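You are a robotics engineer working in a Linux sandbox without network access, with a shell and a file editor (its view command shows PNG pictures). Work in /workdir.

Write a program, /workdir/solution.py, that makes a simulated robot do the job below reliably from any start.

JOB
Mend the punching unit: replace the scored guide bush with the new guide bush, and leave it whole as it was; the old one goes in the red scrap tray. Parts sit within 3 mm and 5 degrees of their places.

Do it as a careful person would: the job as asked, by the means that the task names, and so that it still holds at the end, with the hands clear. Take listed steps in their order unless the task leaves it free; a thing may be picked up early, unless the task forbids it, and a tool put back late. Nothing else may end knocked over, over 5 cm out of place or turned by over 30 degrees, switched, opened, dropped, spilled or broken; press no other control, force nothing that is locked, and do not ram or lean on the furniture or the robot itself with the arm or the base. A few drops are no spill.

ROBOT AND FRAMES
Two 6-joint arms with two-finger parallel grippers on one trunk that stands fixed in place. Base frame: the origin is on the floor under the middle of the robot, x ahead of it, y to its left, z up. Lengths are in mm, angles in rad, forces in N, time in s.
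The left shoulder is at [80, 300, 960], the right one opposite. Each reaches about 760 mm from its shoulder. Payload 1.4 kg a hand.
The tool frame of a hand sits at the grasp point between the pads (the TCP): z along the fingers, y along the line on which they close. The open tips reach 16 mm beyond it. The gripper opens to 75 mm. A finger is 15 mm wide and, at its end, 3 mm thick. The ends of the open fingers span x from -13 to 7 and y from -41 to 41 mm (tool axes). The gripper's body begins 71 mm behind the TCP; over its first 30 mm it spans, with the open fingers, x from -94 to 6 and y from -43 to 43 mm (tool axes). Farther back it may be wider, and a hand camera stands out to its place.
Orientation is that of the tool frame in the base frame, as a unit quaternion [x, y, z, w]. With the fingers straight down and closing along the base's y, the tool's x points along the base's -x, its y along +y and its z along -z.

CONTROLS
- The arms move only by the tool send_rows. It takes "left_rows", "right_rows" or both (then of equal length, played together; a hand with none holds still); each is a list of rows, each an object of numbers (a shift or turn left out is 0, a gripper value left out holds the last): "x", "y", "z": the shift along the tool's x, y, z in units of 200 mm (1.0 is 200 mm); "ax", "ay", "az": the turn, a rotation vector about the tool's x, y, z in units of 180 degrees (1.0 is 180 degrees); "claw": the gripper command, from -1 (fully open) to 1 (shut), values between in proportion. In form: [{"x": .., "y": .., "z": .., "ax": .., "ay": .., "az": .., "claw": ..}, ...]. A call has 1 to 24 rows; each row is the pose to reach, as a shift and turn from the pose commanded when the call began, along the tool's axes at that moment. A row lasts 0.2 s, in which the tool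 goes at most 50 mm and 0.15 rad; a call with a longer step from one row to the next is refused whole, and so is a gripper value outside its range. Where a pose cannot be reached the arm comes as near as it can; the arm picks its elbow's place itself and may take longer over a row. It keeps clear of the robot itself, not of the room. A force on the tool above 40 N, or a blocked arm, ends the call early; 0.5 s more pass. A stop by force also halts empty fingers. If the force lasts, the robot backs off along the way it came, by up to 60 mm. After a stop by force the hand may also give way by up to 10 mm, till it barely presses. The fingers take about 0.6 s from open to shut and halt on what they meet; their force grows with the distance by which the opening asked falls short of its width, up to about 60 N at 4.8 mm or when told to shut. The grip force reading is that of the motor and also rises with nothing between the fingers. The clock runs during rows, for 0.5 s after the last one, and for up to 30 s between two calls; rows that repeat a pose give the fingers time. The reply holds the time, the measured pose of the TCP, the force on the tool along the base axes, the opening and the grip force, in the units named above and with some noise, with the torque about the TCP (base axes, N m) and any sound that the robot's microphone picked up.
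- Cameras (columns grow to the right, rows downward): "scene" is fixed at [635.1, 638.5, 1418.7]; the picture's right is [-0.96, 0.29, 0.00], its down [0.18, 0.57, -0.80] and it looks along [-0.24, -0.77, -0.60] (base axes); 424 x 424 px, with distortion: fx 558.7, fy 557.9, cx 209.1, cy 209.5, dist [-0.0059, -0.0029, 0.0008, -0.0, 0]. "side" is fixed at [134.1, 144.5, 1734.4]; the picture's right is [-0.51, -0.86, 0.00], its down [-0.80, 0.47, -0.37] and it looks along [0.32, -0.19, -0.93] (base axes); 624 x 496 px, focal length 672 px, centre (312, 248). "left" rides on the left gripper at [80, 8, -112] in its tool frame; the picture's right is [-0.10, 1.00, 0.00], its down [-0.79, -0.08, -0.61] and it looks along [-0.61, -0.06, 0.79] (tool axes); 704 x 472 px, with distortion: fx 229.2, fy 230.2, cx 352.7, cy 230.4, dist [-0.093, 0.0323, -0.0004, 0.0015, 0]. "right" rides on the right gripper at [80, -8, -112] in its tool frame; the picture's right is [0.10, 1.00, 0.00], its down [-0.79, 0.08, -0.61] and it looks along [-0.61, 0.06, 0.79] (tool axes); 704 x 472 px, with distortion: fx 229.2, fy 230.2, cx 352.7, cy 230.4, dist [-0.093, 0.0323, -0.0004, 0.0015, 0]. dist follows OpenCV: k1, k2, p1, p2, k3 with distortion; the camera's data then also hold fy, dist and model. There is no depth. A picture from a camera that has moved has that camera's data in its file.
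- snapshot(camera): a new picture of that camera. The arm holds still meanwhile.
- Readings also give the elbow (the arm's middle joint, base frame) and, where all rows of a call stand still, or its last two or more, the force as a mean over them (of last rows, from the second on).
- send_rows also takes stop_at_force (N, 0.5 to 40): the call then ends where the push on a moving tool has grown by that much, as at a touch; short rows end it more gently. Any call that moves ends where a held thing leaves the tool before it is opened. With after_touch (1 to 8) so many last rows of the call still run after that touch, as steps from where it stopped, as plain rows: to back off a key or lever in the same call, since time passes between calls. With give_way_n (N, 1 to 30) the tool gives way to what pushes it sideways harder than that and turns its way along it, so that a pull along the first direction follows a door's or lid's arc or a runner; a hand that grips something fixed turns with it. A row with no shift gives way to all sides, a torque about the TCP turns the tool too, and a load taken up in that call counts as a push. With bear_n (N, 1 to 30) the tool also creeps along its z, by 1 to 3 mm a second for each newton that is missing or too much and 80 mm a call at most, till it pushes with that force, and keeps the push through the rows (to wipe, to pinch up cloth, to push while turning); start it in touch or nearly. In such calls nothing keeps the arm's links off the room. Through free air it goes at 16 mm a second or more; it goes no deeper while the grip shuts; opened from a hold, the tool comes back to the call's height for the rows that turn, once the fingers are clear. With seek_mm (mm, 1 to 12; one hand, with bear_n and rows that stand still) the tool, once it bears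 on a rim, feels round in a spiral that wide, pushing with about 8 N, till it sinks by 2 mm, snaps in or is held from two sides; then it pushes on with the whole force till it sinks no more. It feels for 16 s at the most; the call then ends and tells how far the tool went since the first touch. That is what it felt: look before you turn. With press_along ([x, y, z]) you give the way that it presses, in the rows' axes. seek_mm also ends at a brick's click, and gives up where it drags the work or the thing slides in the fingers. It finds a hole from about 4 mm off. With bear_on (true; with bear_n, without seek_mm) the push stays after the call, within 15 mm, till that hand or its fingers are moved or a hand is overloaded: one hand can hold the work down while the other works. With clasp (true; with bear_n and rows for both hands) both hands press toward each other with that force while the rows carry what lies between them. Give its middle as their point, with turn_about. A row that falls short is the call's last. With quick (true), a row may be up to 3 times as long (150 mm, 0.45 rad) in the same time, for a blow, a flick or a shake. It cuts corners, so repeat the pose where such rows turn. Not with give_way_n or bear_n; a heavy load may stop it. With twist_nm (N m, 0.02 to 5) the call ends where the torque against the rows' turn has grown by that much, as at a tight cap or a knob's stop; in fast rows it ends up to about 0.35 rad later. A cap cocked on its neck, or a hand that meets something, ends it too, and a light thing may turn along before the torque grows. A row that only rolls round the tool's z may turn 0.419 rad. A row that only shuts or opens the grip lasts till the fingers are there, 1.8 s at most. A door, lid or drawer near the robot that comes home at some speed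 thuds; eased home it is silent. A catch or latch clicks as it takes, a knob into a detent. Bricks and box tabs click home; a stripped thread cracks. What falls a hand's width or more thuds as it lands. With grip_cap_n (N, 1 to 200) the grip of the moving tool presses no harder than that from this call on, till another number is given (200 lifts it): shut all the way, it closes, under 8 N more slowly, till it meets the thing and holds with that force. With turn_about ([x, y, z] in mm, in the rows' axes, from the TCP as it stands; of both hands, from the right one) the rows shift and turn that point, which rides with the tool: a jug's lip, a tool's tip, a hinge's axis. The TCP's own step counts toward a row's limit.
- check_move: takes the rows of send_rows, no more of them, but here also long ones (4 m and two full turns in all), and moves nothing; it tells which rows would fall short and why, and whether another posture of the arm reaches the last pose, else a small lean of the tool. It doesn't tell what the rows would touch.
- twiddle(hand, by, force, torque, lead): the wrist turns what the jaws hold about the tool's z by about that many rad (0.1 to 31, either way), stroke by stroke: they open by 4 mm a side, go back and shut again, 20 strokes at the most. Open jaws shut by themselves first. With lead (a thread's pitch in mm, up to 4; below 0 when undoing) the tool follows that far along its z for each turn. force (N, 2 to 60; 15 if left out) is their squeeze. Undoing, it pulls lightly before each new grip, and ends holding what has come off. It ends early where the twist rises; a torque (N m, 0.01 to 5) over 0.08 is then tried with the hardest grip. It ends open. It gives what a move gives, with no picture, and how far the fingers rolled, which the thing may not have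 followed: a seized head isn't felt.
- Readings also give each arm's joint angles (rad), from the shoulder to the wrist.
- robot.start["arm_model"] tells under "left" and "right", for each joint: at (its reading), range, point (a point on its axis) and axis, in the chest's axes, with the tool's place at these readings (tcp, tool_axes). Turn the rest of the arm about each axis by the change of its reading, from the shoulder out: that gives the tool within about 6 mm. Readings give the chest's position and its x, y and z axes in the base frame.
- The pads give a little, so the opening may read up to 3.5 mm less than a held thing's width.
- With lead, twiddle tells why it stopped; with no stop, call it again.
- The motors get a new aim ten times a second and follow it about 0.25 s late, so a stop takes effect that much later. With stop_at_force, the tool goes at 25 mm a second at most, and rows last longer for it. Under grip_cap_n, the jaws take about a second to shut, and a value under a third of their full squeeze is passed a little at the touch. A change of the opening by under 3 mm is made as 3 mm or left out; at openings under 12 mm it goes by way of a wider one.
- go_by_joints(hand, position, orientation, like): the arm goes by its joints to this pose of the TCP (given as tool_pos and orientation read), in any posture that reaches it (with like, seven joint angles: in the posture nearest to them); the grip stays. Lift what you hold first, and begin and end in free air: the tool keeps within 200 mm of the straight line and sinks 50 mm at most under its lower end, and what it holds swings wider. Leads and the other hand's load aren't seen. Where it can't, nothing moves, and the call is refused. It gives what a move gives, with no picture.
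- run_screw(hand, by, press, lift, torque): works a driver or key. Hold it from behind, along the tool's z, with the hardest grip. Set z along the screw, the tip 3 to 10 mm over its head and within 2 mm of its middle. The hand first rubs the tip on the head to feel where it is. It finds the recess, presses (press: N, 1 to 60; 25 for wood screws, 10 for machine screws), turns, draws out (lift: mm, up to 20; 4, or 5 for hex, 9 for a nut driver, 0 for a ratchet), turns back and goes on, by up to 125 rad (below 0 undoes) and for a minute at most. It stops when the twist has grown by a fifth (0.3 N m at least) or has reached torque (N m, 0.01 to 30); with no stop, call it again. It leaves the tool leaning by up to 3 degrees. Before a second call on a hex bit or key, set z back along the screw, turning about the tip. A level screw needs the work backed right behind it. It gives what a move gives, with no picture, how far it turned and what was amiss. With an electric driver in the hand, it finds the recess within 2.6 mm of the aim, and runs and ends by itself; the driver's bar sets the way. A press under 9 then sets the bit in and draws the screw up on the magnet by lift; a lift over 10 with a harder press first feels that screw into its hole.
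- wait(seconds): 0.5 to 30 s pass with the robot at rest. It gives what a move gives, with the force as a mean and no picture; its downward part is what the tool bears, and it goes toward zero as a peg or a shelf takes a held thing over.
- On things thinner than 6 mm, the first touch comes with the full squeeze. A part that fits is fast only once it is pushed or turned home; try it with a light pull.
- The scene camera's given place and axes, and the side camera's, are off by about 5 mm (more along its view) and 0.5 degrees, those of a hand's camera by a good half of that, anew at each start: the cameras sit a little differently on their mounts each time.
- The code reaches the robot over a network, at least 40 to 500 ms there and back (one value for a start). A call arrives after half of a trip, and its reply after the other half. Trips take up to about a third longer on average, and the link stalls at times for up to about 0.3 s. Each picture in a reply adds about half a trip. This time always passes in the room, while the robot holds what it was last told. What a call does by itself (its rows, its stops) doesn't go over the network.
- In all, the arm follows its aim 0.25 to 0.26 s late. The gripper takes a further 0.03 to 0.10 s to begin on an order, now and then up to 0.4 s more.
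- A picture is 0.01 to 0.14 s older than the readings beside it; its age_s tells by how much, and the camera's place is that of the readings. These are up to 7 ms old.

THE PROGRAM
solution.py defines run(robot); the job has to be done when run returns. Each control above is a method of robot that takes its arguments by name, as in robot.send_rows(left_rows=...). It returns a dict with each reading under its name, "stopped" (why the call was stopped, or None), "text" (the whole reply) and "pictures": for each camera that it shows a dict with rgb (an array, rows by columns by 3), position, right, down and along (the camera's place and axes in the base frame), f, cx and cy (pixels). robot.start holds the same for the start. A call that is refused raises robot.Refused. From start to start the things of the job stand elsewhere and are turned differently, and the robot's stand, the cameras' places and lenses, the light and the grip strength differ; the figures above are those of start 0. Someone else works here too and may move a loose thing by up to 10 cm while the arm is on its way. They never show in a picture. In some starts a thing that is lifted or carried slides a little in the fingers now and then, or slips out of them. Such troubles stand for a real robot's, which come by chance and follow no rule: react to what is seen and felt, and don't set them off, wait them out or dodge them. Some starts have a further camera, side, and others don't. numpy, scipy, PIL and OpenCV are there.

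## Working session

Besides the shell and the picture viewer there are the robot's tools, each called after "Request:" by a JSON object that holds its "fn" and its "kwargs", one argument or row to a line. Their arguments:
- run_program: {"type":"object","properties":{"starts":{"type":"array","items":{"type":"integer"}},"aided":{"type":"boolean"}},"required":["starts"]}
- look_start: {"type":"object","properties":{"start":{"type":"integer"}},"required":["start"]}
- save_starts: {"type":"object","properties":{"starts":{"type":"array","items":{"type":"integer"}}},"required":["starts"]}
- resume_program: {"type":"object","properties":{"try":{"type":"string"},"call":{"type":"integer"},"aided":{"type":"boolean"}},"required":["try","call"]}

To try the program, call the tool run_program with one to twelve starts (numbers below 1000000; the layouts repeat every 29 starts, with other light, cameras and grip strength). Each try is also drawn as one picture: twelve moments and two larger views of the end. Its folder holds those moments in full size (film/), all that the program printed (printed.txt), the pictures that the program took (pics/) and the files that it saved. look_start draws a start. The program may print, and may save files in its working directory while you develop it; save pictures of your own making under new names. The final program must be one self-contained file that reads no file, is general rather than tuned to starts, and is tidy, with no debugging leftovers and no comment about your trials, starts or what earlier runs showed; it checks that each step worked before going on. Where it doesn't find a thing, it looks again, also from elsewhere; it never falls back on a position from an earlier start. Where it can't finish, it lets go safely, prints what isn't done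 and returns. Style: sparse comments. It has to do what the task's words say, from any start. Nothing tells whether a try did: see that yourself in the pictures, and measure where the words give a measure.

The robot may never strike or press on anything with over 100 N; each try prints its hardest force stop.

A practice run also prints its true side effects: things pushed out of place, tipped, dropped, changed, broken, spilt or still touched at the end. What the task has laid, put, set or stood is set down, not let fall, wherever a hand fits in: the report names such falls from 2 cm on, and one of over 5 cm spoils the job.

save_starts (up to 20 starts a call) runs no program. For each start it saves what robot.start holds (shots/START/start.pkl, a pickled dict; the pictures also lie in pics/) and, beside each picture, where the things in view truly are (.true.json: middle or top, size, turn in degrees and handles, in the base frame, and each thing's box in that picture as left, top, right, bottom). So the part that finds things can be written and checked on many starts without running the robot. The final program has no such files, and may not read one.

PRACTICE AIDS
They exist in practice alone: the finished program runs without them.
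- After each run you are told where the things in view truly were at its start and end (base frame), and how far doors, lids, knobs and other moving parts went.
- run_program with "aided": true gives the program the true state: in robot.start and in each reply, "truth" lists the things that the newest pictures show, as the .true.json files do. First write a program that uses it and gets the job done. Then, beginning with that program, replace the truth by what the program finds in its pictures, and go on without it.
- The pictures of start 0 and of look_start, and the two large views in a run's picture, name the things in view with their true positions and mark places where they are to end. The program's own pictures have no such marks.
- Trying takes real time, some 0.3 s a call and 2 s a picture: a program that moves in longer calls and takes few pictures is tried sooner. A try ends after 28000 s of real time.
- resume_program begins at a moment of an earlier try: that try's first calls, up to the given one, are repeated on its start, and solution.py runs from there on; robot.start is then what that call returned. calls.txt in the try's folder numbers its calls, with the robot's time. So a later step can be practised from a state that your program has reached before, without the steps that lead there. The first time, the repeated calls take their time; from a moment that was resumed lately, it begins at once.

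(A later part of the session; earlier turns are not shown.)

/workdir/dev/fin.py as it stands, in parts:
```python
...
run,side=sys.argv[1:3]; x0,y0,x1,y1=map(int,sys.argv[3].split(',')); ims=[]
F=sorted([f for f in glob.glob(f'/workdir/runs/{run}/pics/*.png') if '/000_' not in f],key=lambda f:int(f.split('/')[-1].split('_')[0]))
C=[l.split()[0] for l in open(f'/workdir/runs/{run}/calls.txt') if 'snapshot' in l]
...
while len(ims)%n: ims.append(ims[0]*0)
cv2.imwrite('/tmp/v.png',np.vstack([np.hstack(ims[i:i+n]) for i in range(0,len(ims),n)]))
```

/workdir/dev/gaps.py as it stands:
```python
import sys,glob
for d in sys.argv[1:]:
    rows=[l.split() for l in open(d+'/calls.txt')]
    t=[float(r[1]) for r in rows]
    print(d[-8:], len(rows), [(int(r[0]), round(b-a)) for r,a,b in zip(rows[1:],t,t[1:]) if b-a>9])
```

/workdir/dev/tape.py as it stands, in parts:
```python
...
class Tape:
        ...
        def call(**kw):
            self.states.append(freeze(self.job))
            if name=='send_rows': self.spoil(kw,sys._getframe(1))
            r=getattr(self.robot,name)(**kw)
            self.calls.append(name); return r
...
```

Request:
{"fn": "run_program", "kwargs": {
  "starts": [156,157,158,159,160,161,162,163,164,165,166,167]
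}}

```text
start 156: the program ran to its end; ended at 446 s after 278 calls; force stops 0; side effects: none; picture: runs/062_start156/film.png
truly, at the start (base frame, mm): guide bush middle [407.0, -126.0, 767.0], turned 147.0 degrees; stripper spring middle [483.0, -122.0, 849.0], turned -90.0 degrees; spring collar middle [483.0, -122.0, 871.0], turned -90.0 degrees; headed punch middle [483.0, -122.0, 838.0], turned -90.0 degrees; scored guide bush middle [483.0, -122.0, 811.0], turned -90.0 degrees; red scrap tray top [473.0, 100.0, 744.0], turned -90.0 degrees; tool block middle [463.0, -215.0, 755.0], turned -90.0 degrees; punching unit frame middle [483.0, -66.0, 781.0], turned -90.0 degrees; scrap tray middle [473.0, 100.0, 754.0], turned -90.0 degrees; green plug gauge middle [449.0, 253.0, 773.0], turned -90.0 degrees; blue plug gauge middle [425.0, 297.0, 773.0], turned -90.0 degrees; red plug gauge middle [497.0, 253.0, 773.0], turned -90.0 degrees; white plug gauge middle [473.0, 297.0, 773.0], turned -90.0 degrees; gauge block middle [473.0, 275.0, 751.0], turned -90.0 degrees; leaflet middle [677.0, -186.0, 873.0], turned -84.0 degrees; yellow plug gauge middle [521.0, 297.0, 773.0], turned -90.0 degrees
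truly, at the end (base frame, mm): guide bush middle [483.0, -122.0, 811.0], turned 147.0 degrees; stripper spring middle [482.0, -123.0, 849.0], turned -87.0 degrees; spring collar middle [482.0, -121.0, 871.0], turned -88.0 degrees; headed punch middle [482.0, -122.0, 838.0], turned -90.0 degrees; scored guide bush middle [442.0, 78.0, 771.0], turned -66.0 degrees; red scrap tray top [473.0, 100.0, 744.0], turned -90.0 degrees; tool block middle [463.0, -215.0, 755.0], turned -90.0 degrees; blue plug gauge middle [425.0, 297.0, 773.0], turned -90.0 degrees; punching unit frame middle [483.0, -66.0, 781.0], turned -90.0 degrees; green plug gauge middle [449.0, 253.0, 773.0], turned -90.0 degrees; white plug gauge middle [473.0, 297.0, 773.0], turned -90.0 degrees; red plug gauge middle [497.0, 253.0, 773.0], turned -90.0 degrees; gauge block middle [473.0, 275.0, 751.0], turned -90.0 degrees; yellow plug gauge middle [521.0, 297.0, 773.0], turned -90.0 degrees; stamped bracket middle [417.0, 470.0, 751.0], turned -90.0 degrees; leaflet middle [677.0, -186.0, 873.0], turned -84.0 degrees

start 157: the program ran to its end; ended at 394 s after 286 calls; force stops 0; side effects: none; picture: runs/062_start157/film.png
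truly, at the start (base frame, mm): guide bush middle [442.0, -291.0, 767.0], turned -108.0 degrees; stripper spring middle [483.0, -122.0, 849.0], turned -90.0 degrees; spring collar middle [483.0, -122.0, 871.0], turned -90.0 degrees; headed punch middle [483.0, -122.0, 838.0], turned -90.0 degrees; scored guide bush middle [483.0, -122.0, 811.0], turned -90.0 degrees; red scrap tray top [473.0, 100.0, 744.0], turned -90.0 degrees; blue plug gauge middle [425.0, 297.0, 773.0], turned -90.0 degrees; green plug gauge middle [449.0, 253.0, 773.0], turned -90.0 degrees; white plug gauge middle [473.0, 297.0, 773.0], turned -90.0 degrees; red plug gauge middle [497.0, 253.0, 773.0], turned -90.0 degrees; gauge block middle [473.0, 275.0, 751.0], turned -90.0 degrees; yellow plug gauge middle [521.0, 297.0, 773.0], turned -90.0 degrees; tool block middle [463.0, -215.0, 755.0], turned -90.0 degrees; punching unit frame middle [483.0, -66.0, 781.0], turned -90.0 degrees; stamped bracket middle [417.0, 470.0, 751.0], turned -90.0 degrees; scrap tray middle [473.0, 100.0, 754.0], turned -90.0 degrees
truly, at the end (base frame, mm): guide bush middle [483.0, -122.0, 811.0], turned -75.0 degrees; stripper spring middle [482.0, -122.0, 849.0], turned -87.0 degrees; spring collar middle [482.0, -122.0, 871.0], turned -89.0 degrees; headed punch middle [482.0, -122.0, 838.0], turned -86.0 degrees; scored guide bush middle [445.0, 82.0, 771.0], turned -62.0 degrees; red scrap tray top [473.0, 100.0, 744.0], turned -90.0 degrees; tool block middle [463.0, -215.0, 755.0], turned -90.0 degrees; blue plug gauge middle [425.0, 297.0, 773.0], turned -90.0 degrees; punching unit frame middle [483.0, -67.0, 781.0], turned -90.0 degrees; green plug gauge middle [449.0, 253.0, 773.0], turned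 -90.0 degrees; white plug gauge middle [473.0, 297.0, 773.0], turned -90.0 degrees; red plug gauge middle [497.0, 253.0, 773.0], turned -90.0 degrees; gauge block middle [473.0, 275.0, 751.0], turned -90.0 degrees; yellow plug gauge middle [521.0, 297.0, 773.0], turned -90.0 degrees; stamped bracket middle [417.0, 470.0, 751.0], turned -90.0 degrees; leaflet middle [681.0, -161.0, 873.0], turned -87.0 degrees

start 158: the program ran to its end; ended at 533 s after 316 calls; force stops 0; side effects: none; picture: runs/062_start158/film.png
truly, at the start (base frame, mm): guide bush middle [460.0, -297.0, 767.0], turned 131.0 degrees; stripper spring middle [483.0, -122.0, 849.0], turned -90.0 degrees; spring collar middle [483.0, -122.0, 871.0], turned -90.0 degrees; headed punch middle [483.0, -122.0, 838.0], turned -90.0 degrees; scored guide bush middle [483.0, -122.0, 811.0], turned -90.0 degrees; red scrap tray top [473.0, 100.0, 744.0], turned -90.0 degrees; tool block middle [463.0, -215.0, 755.0], turned -90.0 degrees; scrap tray middle [473.0, 100.0, 754.0], turned -90.0 degrees; punching unit frame middle [483.0, -66.0, 781.0], turned -90.0 degrees; green plug gauge middle [449.0, 253.0, 773.0], turned -90.0 degrees; blue plug gauge middle [425.0, 297.0, 773.0], turned -90.0 degrees; red plug gauge middle [497.0, 253.0, 773.0], turned -90.0 degrees; white plug gauge middle [473.0, 297.0, 773.0], turned -90.0 degrees; gauge block middle [473.0, 275.0, 751.0], turned -90.0 degrees; leaflet middle [660.0, -195.0, 873.0], turned -85.0 degrees; yellow plug gauge middle [521.0, 297.0, 773.0], turned -90.0 degrees
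truly, at the end (base frame, mm): guide bush middle [483.0, -122.0, 811.0], turned 159.0 degrees; stripper spring middle [482.0, -123.0, 849.0], turned -87.0 degrees; spring collar middle [482.0, -122.0, 871.0], turned -88.0 degrees; headed punch middle [482.0, -122.0, 838.0], turned -93.0 degrees; scored guide bush middle [443.0, 80.0, 771.0], turned -67.0 degrees; red scrap tray top [473.0, 100.0, 744.0], turned -90.0 degrees; tool block middle [462.0, -215.0, 755.0], turned -90.0 degrees; punching unit frame middle [483.0, -66.0, 781.0], turned -90.0 degrees; blue plug gauge middle [425.0, 297.0, 773.0], turned -90.0 degrees; green plug gauge middle [449.0, 253.0, 773.0], turned -90.0 degrees; white plug gauge middle [473.0, 297.0, 773.0], turned -90.0 degrees; red plug gauge middle [497.0, 253.0, 773.0], turned -90.0 degrees; gauge block middle [473.0, 275.0, 751.0], turned -90.0 degrees; yellow plug gauge middle [521.0, 297.0, 773.0], turned -90.0 degrees; leaflet middle [660.0, -195.0, 873.0], turned -85.0 degrees; stamped bracket middle [417.0, 470.0, 751.0], turned -90.0 degrees

start 159: the program ran to its end; ended at 409 s after 282 calls; force stops 0; side effects: none; picture: runs/062_start159/film.png
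truly, at the start (base frame, mm): guide bush middle [469.0, -313.0, 767.0], turned -11.0 degrees; stripper spring middle [483.0, -122.0, 849.0], turned -90.0 degrees; spring collar middle [483.0, -122.0, 871.0], turned -90.0 degrees; headed punch middle [483.0, -122.0, 838.0], turned -90.0 degrees; scored guide bush middle [483.0, -122.0, 811.0], turned -90.0 degrees; red scrap tray top [473.0, 100.0, 744.0], turned -90.0 degrees; tool block middle [463.0, -215.0, 755.0], turned -90.0 degrees; punching unit frame middle [483.0, -66.0, 781.0], turned -90.0 degrees; scrap tray middle [473.0, 100.0, 754.0], turned -90.0 degrees; green plug gauge middle [449.0, 253.0, 773.0], turned -90.0 degrees; blue plug gauge middle [425.0, 297.0, 773.0], turned -90.0 degrees; red plug gauge middle [497.0, 253.0, 773.0], turned -90.0 degrees; white plug gauge middle [473.0, 297.0, 773.0], turned -90.0 degrees; gauge block middle [473.0, 275.0, 751.0], turned -90.0 degrees; yellow plug gauge middle [521.0, 297.0, 773.0], turned -90.0 degrees; leaflet middle [696.0, -123.0, 873.0], turned -92.0 degrees
truly, at the end (base frame, mm): guide bush middle [482.0, -122.0, 811.0], turned 12.0 degrees; stripper spring middle [482.0, -122.0, 849.0], turned -86.0 degrees; spring collar middle [482.0, -123.0, 871.0], turned -88.0 degrees; headed punch middle [482.0, -123.0, 838.0], turned -90.0 degrees; scored guide bush middle [443.0, 82.0, 771.0], turned -61.0 degrees; red scrap tray top [473.0, 100.0, 744.0], turned -90.0 degrees; tool block middle [462.0, -215.0, 755.0], turned -90.0 degrees; blue plug gauge middle [425.0, 297.0, 773.0], turned -90.0 degrees; punching unit frame middle [483.0, -66.0, 781.0], turned -90.0 degrees; green plug gauge middle [449.0, 253.0, 773.0], turned -90.0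 degrees; white plug gauge middle [473.0, 297.0, 773.0], turned -90.0 degrees; red plug gauge middle [497.0, 253.0, 773.0], turned -90.0 degrees; gauge block middle [473.0, 275.0, 751.0], turned -90.0 degrees; yellow plug gauge middle [521.0, 297.0, 773.0], turned -90.0 degrees; stamped bracket middle [417.0, 470.0, 751.0], turned -90.0 degrees; leaflet middle [696.0, -123.0, 873.0], turned -92.0 degrees

start 160: the program ran to its end; ended at 449 s after 331 calls; force stops 0; side effects: none; picture: runs/062_start160/film.png
truly, at the start (base frame, mm): guide bush middle [420.0, -312.0, 767.0], turned 18.0 degrees; stripper spring middle [483.0, -122.0, 849.0], turned -90.0 degrees; spring collar middle [483.0, -122.0, 871.0], turned -90.0 degrees; headed punch middle [483.0, -122.0, 838.0], turned -90.0 degrees; scored guide bush middle [483.0, -122.0, 811.0], turned -90.0 degrees; red scrap tray top [473.0, 100.0, 744.0], turned -90.0 degrees; tool block middle [463.0, -215.0, 755.0], turned -90.0 degrees; punching unit frame middle [483.0, -66.0, 781.0], turned -90.0 degrees; scrap tray middle [473.0, 100.0, 754.0], turned -90.0 degrees; green plug gauge middle [449.0, 253.0, 773.0], turned -90.0 degrees; blue plug gauge middle [425.0, 297.0, 773.0], turned -90.0 degrees; red plug gauge middle [497.0, 253.0, 773.0], turned -90.0 degrees; white plug gauge middle [473.0, 297.0, 773.0], turned -90.0 degrees; gauge block middle [473.0, 275.0, 751.0], turned -90.0 degrees; yellow plug gauge middle [521.0, 297.0, 773.0], turned -90.0 degrees; leaflet middle [663.0, -85.0, 873.0], turned -88.0 degrees
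truly, at the end (base frame, mm): guide bush middle [482.0, -123.0, 811.0], turned 42.0 degrees; stripper spring middle [482.0, -123.0, 849.0], turned -89.0 degrees; spring collar middle [481.0, -123.0, 871.0], turned -81.0 degrees; headed punch middle [482.0, -122.0, 838.0], turned -82.0 degrees; scored guide bush middle [443.0, 83.0, 771.0], turned -60.0 degrees; red scrap tray top [473.0, 100.0, 744.0], turned -90.0 degrees; tool block middle [462.0, -215.0, 755.0], turned -90.0 degrees; blue plug gauge middle [425.0, 297.0, 773.0], turned -90.0 degrees; punching unit frame middle [483.0, -66.0, 781.0], turned -90.0 degrees; green plug gauge middle [449.0, 253.0, 773.0], turned -90.0 degrees; white plug gauge middle [473.0, 297.0, 773.0], turned -90.0 degrees; red plug gauge middle [497.0, 253.0, 773.0], turned -90.0 degrees; gauge block middle [473.0, 275.0, 751.0], turned -90.0 degrees; yellow plug gauge middle [521.0, 297.0, 773.0], turned -90.0 degrees; stamped bracket middle [417.0, 470.0, 751.0], turned -90.0 degrees; leaflet middle [663.0, -85.0, 873.0], turned -88.0 degrees

start 161: the program ran to its end; ended at 452 s after 297 calls; force stops 0; side effects: none; picture: runs/062_start161/film.png
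truly, at the start (base frame, mm): guide bush middle [395.0, -313.0, 767.0], turned 91.0 degrees; stripper spring middle [483.0, -172.0, 849.0], turned -90.0 degrees; spring collar middle [483.0, -172.0, 871.0], turned -90.0 degrees; headed punch middle [483.0, -172.0, 838.0], turned -90.0 degrees; scored guide bush middle [483.0, -172.0, 811.0], turned -90.0 degrees; red scrap tray top [473.0, 50.0, 744.0], turned -90.0 degrees; blue plug gauge middle [425.0, 247.0, 773.0], turned -90.0 degrees; green plug gauge middle [449.0, 203.0, 773.0], turned -90.0 degrees; white plug gauge middle [473.0, 247.0, 773.0], turned -90.0 degrees; red plug gauge middle [497.0, 203.0, 773.0], turned -90.0 degrees; stamped bracket middle [417.0, 420.0, 751.0], turned -90.0 degrees; gauge block middle [473.0, 225.0, 751.0], turned -90.0 degrees; yellow plug gauge middle [521.0, 247.0, 773.0], turned -90.0 degrees; tool block middle [471.0, -293.0, 755.0], turned -94.0 degrees; punching unit frame middle [483.0, -116.0, 781.0], turned -90.0 degrees; scrap tray middle [473.0, 50.0, 754.0], turned -90.0 degrees
truly, at the end (base frame, mm): guide bush middle [483.0, -171.0, 811.0], turned 109.0 degrees; stripper spring middle [482.0, -172.0, 849.0], turned -90.0 degrees; spring collar middle [482.0, -171.0, 871.0], turned -88.0 degrees; headed punch middle [483.0, -171.0, 838.0], turned -90.0 degrees; scored guide bush middle [452.0, 34.0, 771.0], turned -94.0 degrees; red scrap tray top [473.0, 50.0, 744.0], turned -90.0 degrees; punching unit frame middle [483.0, -116.0, 781.0], turned -90.0 degrees; blue plug gauge middle [425.0, 247.0, 773.0], turned -90.0 degrees; tool block middle [471.0, -293.0, 755.0], turned -94.0 degrees; green plug gauge middle [449.0, 203.0, 773.0], turned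 -90.0 degrees; white plug gauge middle [473.0, 247.0, 773.0], turned -90.0 degrees; stamped bracket middle [417.0, 420.0, 751.0], turned -90.0 degrees; red plug gauge middle [497.0, 203.0, 773.0], turned -90.0 degrees; gauge block middle [473.0, 225.0, 751.0], turned -90.0 degrees; yellow plug gauge middle [521.0, 247.0, 773.0], turned -90.0 degrees; scrap tray middle [473.0, 50.0, 754.0], turned -90.0 degrees

start 162: the program ran to its end; ended at 369 s after 294 calls; force stops 0; side effects: none; picture: runs/062_start162/film.png
truly, at the start (base frame, mm): guide bush middle [566.0, -196.0, 767.0], turned -178.0 degrees; stripper spring middle [483.0, -122.0, 849.0], turned -90.0 degrees; spring collar middle [483.0, -122.0, 871.0], turned -90.0 degrees; headed punch middle [483.0, -122.0, 838.0], turned -90.0 degrees; scored guide bush middle [483.0, -122.0, 811.0], turned -90.0 degrees; red scrap tray top [473.0, 100.0, 744.0], turned -90.0 degrees; blue plug gauge middle [425.0, 297.0, 773.0], turned -90.0 degrees; green plug gauge middle [449.0, 253.0, 773.0], turned -90.0 degrees; white plug gauge middle [473.0, 297.0, 773.0], turned -90.0 degrees; red plug gauge middle [497.0, 253.0, 773.0], turned -90.0 degrees; gauge block middle [473.0, 275.0, 751.0], turned -90.0 degrees; tool block middle [463.0, -215.0, 755.0], turned -90.0 degrees; punching unit frame middle [483.0, -66.0, 781.0], turned -90.0 degrees; yellow plug gauge middle [521.0, 297.0, 773.0], turned -90.0 degrees; stamped bracket middle [417.0, 470.0, 751.0], turned -90.0 degrees; scrap tray middle [473.0, 100.0, 754.0], turned -90.0 degrees
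truly, at the end (base frame, mm): guide bush middle [483.0, -122.0, 811.0], turned 150.0 degrees; stripper spring middle [482.0, -123.0, 849.0], turned -85.0 degrees; spring collar middle [482.0, -122.0, 871.0], turned -85.0 degrees; headed punch middle [482.0, -122.0, 838.0], turned -86.0 degrees; scored guide bush middle [442.0, 81.0, 771.0], turned -61.0 degrees; red scrap tray top [473.0, 100.0, 744.0], turned -90.0 degrees; tool block middle [462.0, -215.0, 755.0], turned -90.0 degrees; blue plug gauge middle [425.0, 297.0, 773.0], turned -90.0 degrees; punching unit frame middle [483.0, -67.0, 781.0], turned -90.0 degrees; green plug gauge middle [449.0, 253.0, 773.0], turned -90.0 degrees; white plug gauge middle [473.0, 297.0, 773.0], turned -90.0 degrees; red plug gauge middle [497.0, 253.0, 773.0], turned -90.0 degrees; gauge block middle [473.0, 275.0, 751.0], turned -90.0 degrees; yellow plug gauge middle [521.0, 297.0, 773.0], turned -90.0 degrees; stamped bracket middle [417.0, 470.0, 751.0], turned -90.0 degrees; scrap tray middle [473.0, 100.0, 754.0], turned -90.0 degrees

start 163: the program ran to its end; ended at 676 s after 401 calls; force stops 0; side effects: none; picture: runs/062_start163/film.png
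truly, at the start (base frame, mm): guide bush middle [628.0, 225.0, 767.0], turned -8.0 degrees; stripper spring middle [534.0, 220.0, 849.0], turned -45.0 degrees; spring collar middle [534.0, 220.0, 871.0], turned -45.0 degrees; headed punch middle [534.0, 220.0, 838.0], turned -45.0 degrees; scored guide bush middle [534.0, 220.0, 811.0], turned -45.0 degrees; red scrap tray top [370.0, 370.0, 744.0], turned -45.0 degrees; scrap tray middle [370.0, 370.0, 754.0], turned -45.0 degrees; green plug gauge middle [245.0, 461.0, 773.0], turned -45.0 degrees; punching unit frame middle [495.0, 259.0, 781.0], turned -45.0 degrees; red plug gauge middle [279.0, 495.0, 773.0], turned -45.0 degrees; door middle [298.0, -511.0, 999.0], turned to 0.0 degrees (shut 0.0, open 100.0); blue plug gauge middle [197.0, 475.0, 773.0], turned -45.0 degrees; white plug gauge middle [231.0, 509.0, 773.0], turned -45.0 degrees; gauge block middle [246.0, 494.0, 751.0], turned -45.0 degrees; yellow plug gauge middle [264.0, 543.0, 773.0], turned -45.0 degrees; tool block middle [585.0, 140.0, 755.0], turned -45.0 degrees
truly, at the end (base frame, mm): guide bush middle [533.0, 220.0, 811.0], turned 87.0 degrees; stripper spring middle [533.0, 220.0, 849.0], turned -47.0 degrees; spring collar middle [534.0, 220.0, 871.0], turned -86.0 degrees; headed punch middle [534.0, 220.0, 838.0], turned -99.0 degrees; scored guide bush middle [332.0, 363.0, 771.0], turned -32.0 degrees; red scrap tray top [370.0, 370.0, 744.0], turned -45.0 degrees; door middle [298.0, -511.0, 999.0], turned to 0.0 degrees (shut 0.0, open 100.0); punching unit frame middle [495.0, 259.0, 781.0], turned -45.0 degrees; scrap tray middle [370.0, 370.0, 754.0], turned -45.0 degrees; tool block middle [585.0, 140.0, 755.0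], turned -45.0 degrees; leaflet middle [666.0, 383.0, 873.0], turned -45.0 degrees; green plug gauge middle [245.0, 461.0, 773.0], turned -45.0 degrees; red plug gauge middle [279.0, 495.0, 773.0], turned -45.0 degrees; blue plug gauge middle [197.0, 475.0, 773.0], turned -45.0 degrees; white plug gauge middle [231.0, 509.0, 773.0], turned -45.0 degrees; gauge block middle [246.0, 494.0, 751.0], turned -45.0 degrees
truly, parts that move: door turns from 0 (shut) to 100 (open) degrees: 0 at the start, 0 to 0 on the way, 0 at the end

start 164: the program ran to its end; ended at 411 s after 304 calls; force stops 0; side effects: none; picture: runs/062_start164/film.png
truly, at the start (base frame, mm): guide bush middle [517.0, -304.0, 767.0], turned 101.0 degrees; stripper spring middle [483.0, -122.0, 849.0], turned -90.0 degrees; spring collar middle [483.0, -122.0, 871.0], turned -90.0 degrees; headed punch middle [483.0, -122.0, 838.0], turned -90.0 degrees; scored guide bush middle [483.0, -122.0, 811.0], turned -90.0 degrees; red scrap tray top [473.0, 100.0, 744.0], turned -90.0 degrees; tool block middle [463.0, -215.0, 755.0], turned -90.0 degrees; punching unit frame middle [483.0, -66.0, 781.0], turned -90.0 degrees; scrap tray middle [473.0, 100.0, 754.0], turned -90.0 degrees; green plug gauge middle [449.0, 253.0, 773.0], turned -90.0 degrees; blue plug gauge middle [425.0, 297.0, 773.0], turned -90.0 degrees; red plug gauge middle [497.0, 253.0, 773.0], turned -90.0 degrees; white plug gauge middle [473.0, 297.0, 773.0], turned -90.0 degrees; gauge block middle [473.0, 275.0, 751.0], turned -90.0 degrees; leaflet middle [678.0, -146.0, 873.0], turned -86.0 degrees; yellow plug gauge middle [521.0, 297.0, 773.0], turned -90.0 degrees
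truly, at the end (base frame, mm): guide bush middle [483.0, -122.0, 811.0], turned 129.0 degrees; stripper spring middle [482.0, -122.0, 849.0], turned -86.0 degrees; spring collar middle [482.0, -123.0, 871.0], turned -88.0 degrees; headed punch middle [482.0, -122.0, 838.0], turned -85.0 degrees; scored guide bush middle [439.0, 77.0, 771.0], turned -61.0 degrees; red scrap tray top [473.0, 100.0, 744.0], turned -90.0 degrees; tool block middle [462.0, -215.0, 755.0], turned -90.0 degrees; blue plug gauge middle [425.0, 297.0, 773.0], turned -90.0 degrees; punching unit frame middle [483.0, -67.0, 781.0], turned -90.0 degrees; green plug gauge middle [449.0, 253.0, 773.0], turned -90.0 degrees; white plug gauge middle [473.0, 297.0, 773.0], turned -90.0 degrees; red plug gauge middle [497.0, 253.0, 773.0], turned -90.0 degrees; gauge block middle [473.0, 275.0, 751.0], turned -90.0 degrees; yellow plug gauge middle [521.0, 297.0, 773.0], turned -90.0 degrees; stamped bracket middle [417.0, 470.0, 751.0], turned -90.0 degrees; leaflet middle [678.0, -146.0, 873.0], turned -86.0 degrees

start 165: the program ran to its end; ended at 484 s after 285 calls; force stops 0; side effects: none; picture: runs/062_start165/film.png
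truly, at the start (base frame, mm): guide bush middle [422.0, -298.0, 767.0], turned 178.0 degrees; stripper spring middle [483.0, -122.0, 849.0], turned -90.0 degrees; spring collar middle [483.0, -122.0, 871.0], turned -90.0 degrees; headed punch middle [483.0, -122.0, 838.0], turned -90.0 degrees; scored guide bush middle [483.0, -122.0, 811.0], turned -90.0 degrees; red scrap tray top [473.0, 100.0, 744.0], turned -90.0 degrees; blue plug gauge middle [425.0, 297.0, 773.0], turned -90.0 degrees; green plug gauge middle [449.0, 253.0, 773.0], turned -90.0 degrees; white plug gauge middle [473.0, 297.0, 773.0], turned -90.0 degrees; red plug gauge middle [497.0, 253.0, 773.0], turned -90.0 degrees; tool block middle [463.0, -215.0, 755.0], turned -90.0 degrees; gauge block middle [473.0, 275.0, 751.0], turned -90.0 degrees; yellow plug gauge middle [521.0, 297.0, 773.0], turned -90.0 degrees; stamped bracket middle [417.0, 470.0, 751.0], turned -90.0 degrees; punching unit frame middle [483.0, -66.0, 781.0], turned -90.0 degrees; scrap tray middle [473.0, 100.0, 754.0], turned -90.0 degrees
truly, at the end (base frame, mm): guide bush middle [483.0, -122.0, 811.0], turned -158.0 degrees; stripper spring middle [482.0, -123.0, 849.0], turned -85.0 degrees; spring collar middle [482.0, -122.0, 871.0], turned -88.0 degrees; headed punch middle [482.0, -122.0, 838.0], turned -90.0 degrees; scored guide bush middle [444.0, 81.0, 771.0], turned -66.0 degrees; red scrap tray top [473.0, 100.0, 744.0], turned -90.0 degrees; tool block middle [463.0, -215.0, 755.0], turned -90.0 degrees; punching unit frame middle [483.0, -67.0, 781.0], turned -90.0 degrees; blue plug gauge middle [425.0, 297.0, 773.0], turned -90.0 degrees; green plug gauge middle [449.0, 253.0, 773.0], turned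 -90.0 degrees; white plug gauge middle [473.0, 297.0, 773.0], turned -90.0 degrees; red plug gauge middle [497.0, 253.0, 773.0], turned -90.0 degrees; gauge block middle [473.0, 275.0, 751.0], turned -90.0 degrees; yellow plug gauge middle [521.0, 297.0, 773.0], turned -90.0 degrees; stamped bracket middle [417.0, 470.0, 751.0], turned -90.0 degrees; leaflet middle [682.0, -151.0, 873.0], turned -90.0 degrees

start 166: the program ran to its end; ended at 503 s after 354 calls; force stops 0; side effects: none; picture: runs/062_start166/film.png
truly, at the start (base frame, mm): guide bush middle [459.0, -302.0, 767.0], turned -117.0 degrees; stripper spring middle [483.0, -122.0, 849.0], turned -90.0 degrees; spring collar middle [483.0, -122.0, 871.0], turned -90.0 degrees; headed punch middle [483.0, -122.0, 838.0], turned -90.0 degrees; scored guide bush middle [483.0, -122.0, 811.0], turned -90.0 degrees; red scrap tray top [473.0, 100.0, 744.0], turned -90.0 degrees; tool block middle [463.0, -215.0, 755.0], turned -90.0 degrees; scrap tray middle [473.0, 100.0, 754.0], turned -90.0 degrees; punching unit frame middle [483.0, -66.0, 781.0], turned -90.0 degrees; green plug gauge middle [449.0, 253.0, 773.0], turned -90.0 degrees; blue plug gauge middle [425.0, 297.0, 773.0], turned -90.0 degrees; red plug gauge middle [497.0, 253.0, 773.0], turned -90.0 degrees; white plug gauge middle [473.0, 297.0, 773.0], turned -90.0 degrees; gauge block middle [473.0, 275.0, 751.0], turned -90.0 degrees; yellow plug gauge middle [521.0, 297.0, 773.0], turned -90.0 degrees; leaflet middle [673.0, -139.0, 873.0], turned -92.0 degrees
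truly, at the end (base frame, mm): guide bush middle [483.0, -122.0, 811.0], turned -97.0 degrees; stripper spring middle [483.0, -122.0, 849.0], turned -86.0 degrees; spring collar middle [482.0, -122.0, 871.0], turned -88.0 degrees; headed punch middle [483.0, -122.0, 838.0], turned -88.0 degrees; scored guide bush middle [443.0, 80.0, 771.0], turned -60.0 degrees; red scrap tray top [473.0, 100.0, 744.0], turned -90.0 degrees; tool block middle [462.0, -215.0, 755.0], turned -90.0 degrees; blue plug gauge middle [425.0, 297.0, 773.0], turned -90.0 degrees; punching unit frame middle [483.0, -67.0, 781.0], turned -90.0 degrees; green plug gauge middle [449.0, 253.0, 773.0], turned -90.0 degrees; white plug gauge middle [473.0, 297.0, 773.0], turned -90.0 degrees; red plug gauge middle [497.0, 253.0, 773.0], turned -90.0 degrees; gauge block middle [473.0, 275.0, 751.0], turned -90.0 degrees; yellow plug gauge middle [521.0, 297.0, 773.0], turned -90.0 degrees; stamped bracket middle [417.0, 470.0, 751.0], turned -90.0 degrees; leaflet middle [673.0, -139.0, 873.0], turned -92.0 degrees

start 167: the program ran to its end; ended at 412 s after 312 calls; force stops 0; side effects: none; picture: runs/062_start167/film.png
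truly, at the start (base frame, mm): guide bush middle [394.0, -358.0, 767.0], turned 154.0 degrees; stripper spring middle [483.0, -172.0, 849.0], turned -90.0 degrees; spring collar middle [483.0, -172.0, 871.0], turned -90.0 degrees; headed punch middle [483.0, -172.0, 838.0], turned -90.0 degrees; scored guide bush middle [483.0, -172.0, 811.0], turned -90.0 degrees; red scrap tray top [473.0, 50.0, 744.0], turned -90.0 degrees; blue plug gauge middle [425.0, 247.0, 773.0], turned -90.0 degrees; green plug gauge middle [449.0, 203.0, 773.0], turned -90.0 degrees; white plug gauge middle [473.0, 247.0, 773.0], turned -90.0 degrees; tool block middle [463.0, -265.0, 755.0], turned -90.0 degrees; punching unit frame middle [483.0, -116.0, 781.0], turned -90.0 degrees; stamped bracket middle [417.0, 420.0, 751.0], turned -90.0 degrees; red plug gauge middle [497.0, 203.0, 773.0], turned -90.0 degrees; gauge block middle [473.0, 225.0, 751.0], turned -90.0 degrees; yellow plug gauge middle [521.0, 247.0, 773.0], turned -90.0 degrees; scrap tray middle [473.0, 50.0, 754.0], turned -90.0 degrees
truly, at the end (base frame, mm): guide bush middle [483.0, -172.0, 811.0], turned -177.0 degrees; stripper spring middle [483.0, -171.0, 849.0], turned -90.0 degrees; spring collar middle [482.0, -173.0, 871.0], turned -88.0 degrees; headed punch middle [482.0, -172.0, 838.0], turned -98.0 degrees; scored guide bush middle [443.0, 31.0, 771.0], turned -64.0 degrees; red scrap tray top [473.0, 50.0, 744.0], turned -90.0 degrees; punching unit frame middle [483.0, -117.0, 781.0], turned -90.0 degrees; tool block middle [463.0, -265.0, 755.0], turned -90.0 degrees; blue plug gauge middle [425.0, 247.0, 773.0], turned -90.0 degrees; green plug gauge middle [449.0, 203.0, 773.0], turned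 -90.0 degrees; white plug gauge middle [473.0, 247.0, 773.0], turned -90.0 degrees; stamped bracket middle [417.0, 420.0, 751.0], turned -90.0 degrees; red plug gauge middle [497.0, 203.0, 773.0], turned -90.0 degrees; gauge block middle [473.0, 225.0, 751.0], turned -90.0 degrees; yellow plug gauge middle [521.0, 247.0, 773.0], turned -90.0 degrees; leaflet middle [696.0, -172.0, 873.0], turned -90.0 degrees
```

```bash
cd /workdir; cat runs/062*/printed.txt; python3 dev/gaps.py runs/062*; cmp solution.py dev/old/fallback_061.py && echo same
python3 - <<'E'
for run,lo,hi in (('061_start155',120,200),('062_start163',0,0)):
    C=[l.split()[0] for l in open(f'/workdir/runs/{run}/calls.txt') if 'snapshot' in l]
    print(run,[(i,int(c)) for i,c in enumerate(C) if lo<=int(c)<=hi])
E
```

```text
start156 278 [(4, 16), (5, 14), (7, 14)]
start157 286 [(4, 14), (5, 14), (7, 10)]
start158 316 [(4, 17), (5, 18), (7, 11)]
start159 282 [(4, 13), (5, 14), (7, 10)]
start160 331 [(4, 12), (5, 16), (7, 12), (32, 27)]
start161 297 [(4, 18), (5, 15), (7, 10), (141, 26)]
start162 294 [(4, 15), (5, 17), (7, 13)]
start163 401 [(4, 30), (5, 32), (244, 34)]
start164 304 [(4, 14), (5, 13), (7, 10)]
start165 285 [(4, 18), (5, 17), (7, 9)]
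start166 354 [(4, 16), (5, 17)]
start167 312 [(4, 15), (5, 16), (7, 9)]
same
061_start155 [(32, 121), (33, 126), (34, 130), (35, 133), (36, 138), (37, 141), (38, 144), (39, 146), (40, 149), (41, 151), (42, 153), (43, 155), (44, 157), (45, 159), (46, 164), (47, 166), (48, 170), (49, 172), (50, 177), (51, 183), (52, 185), (53, 187), (54, 189), (55, 191), (56, 197), (57, 199)]
062_start163 []
```

View /workdir/runs/062_start163/film.png

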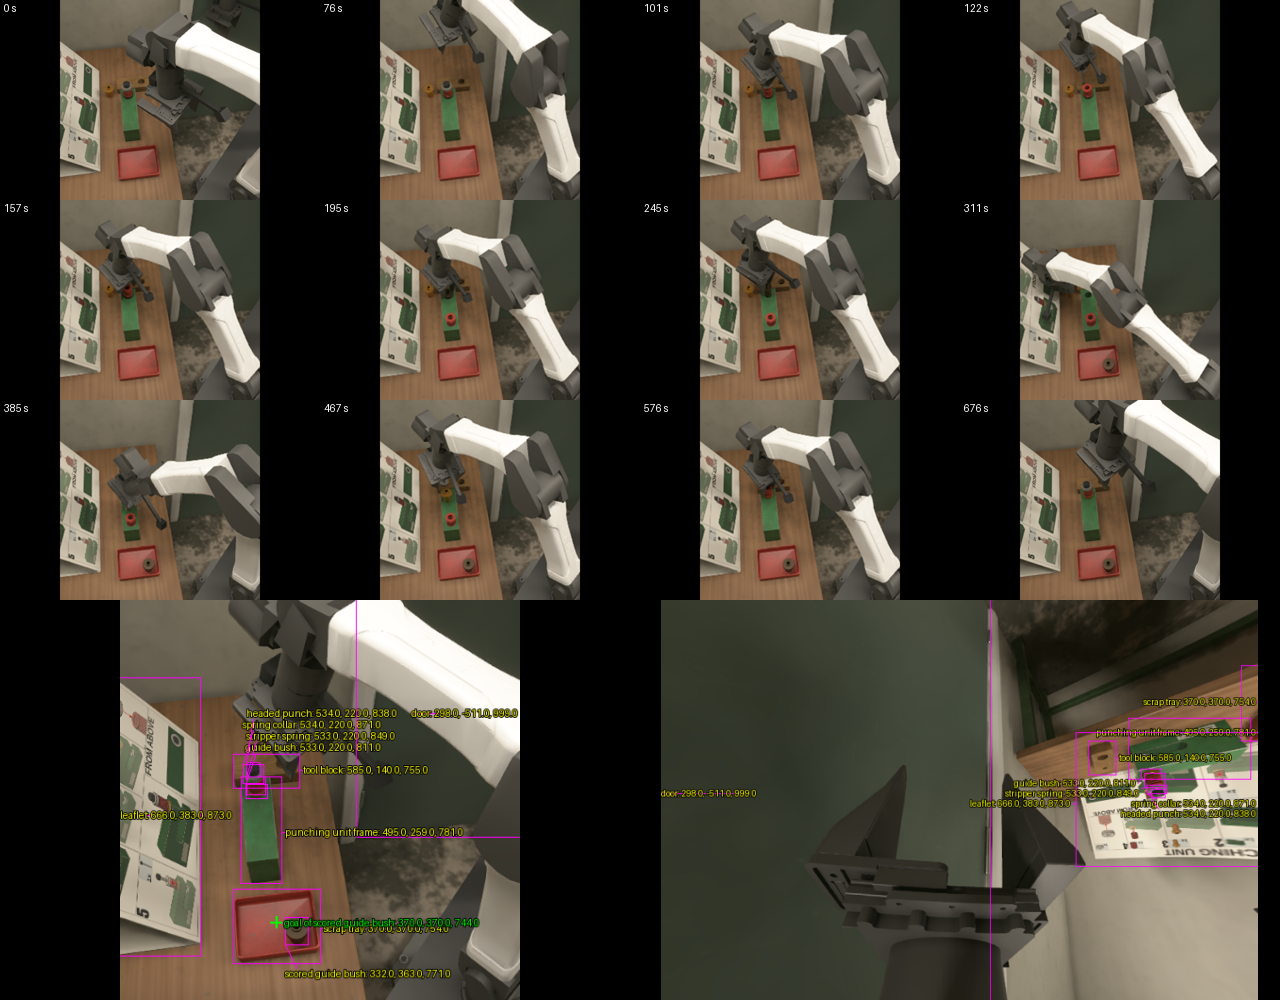

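```bash
cd /workdir && cat > dev/ev.py <<'E'
# the snapshots before given calls of final-build runs: ev.py RUN:call[:n] ...
import sys,cv2,glob,numpy as np
rows=[]
for a in sys.argv[1:]:
    run,call,*rest=a.split(':'); call=int(call); n=int(rest[0]) if rest else 6
    F=sorted([f for f in glob.glob(f'/workdir/runs/{run}/pics/*.png') if '/000_' not in f],key=lambda f:int(f.split('/')[-1].split('_')[0]))
    C=[int(l.split()[0]) for l in open(f'/workdir/runs/{run}/calls.txt') if 'snapshot' in l]
    idx=[i for i,c in enumerate(C) if c<=call][-n:]
    ims=[]
    for i in idx:
        im=cv2.imread(F[i]).astype(float)[::-1,::-1][60:420,150:550]
        im=(255*(im/np.percentile(im,99.5)).clip(0,1)**.8).astype(np.uint8); im=cv2.resize(im,(266,240),interpolation=cv2.INTER_AREA)
        cv2.putText(im,f'{run[-3:]} c{C[i]}',(4,16),0,.5,(0,255,255),1); ims.append(im)
    while len(ims)%6: ims.append(ims[0]*0)
    rows+=[np.hstack(ims[i:i+6]) for i in range(0,len(ims),6)]
cv2.imwrite('/tmp/v.png',np.vstack(rows))
E
python3 dev/ev.py 061_start155:156 062_start160:32 062_start161:141 062_start163:244
```

```text
(no output)
```

View /tmp/v.png

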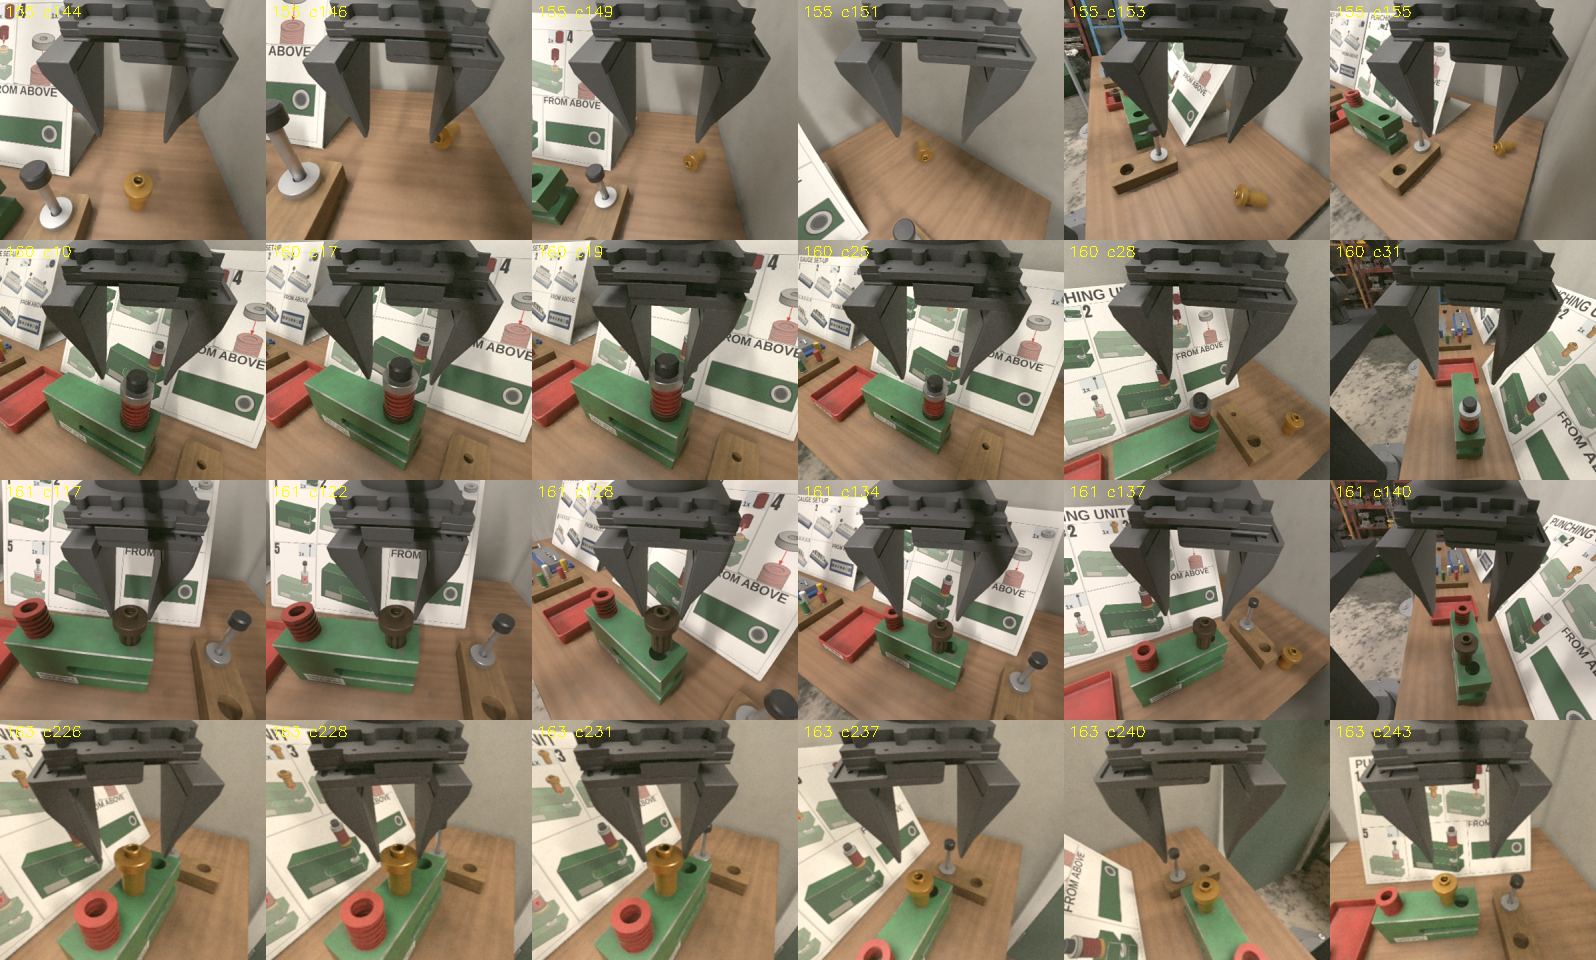

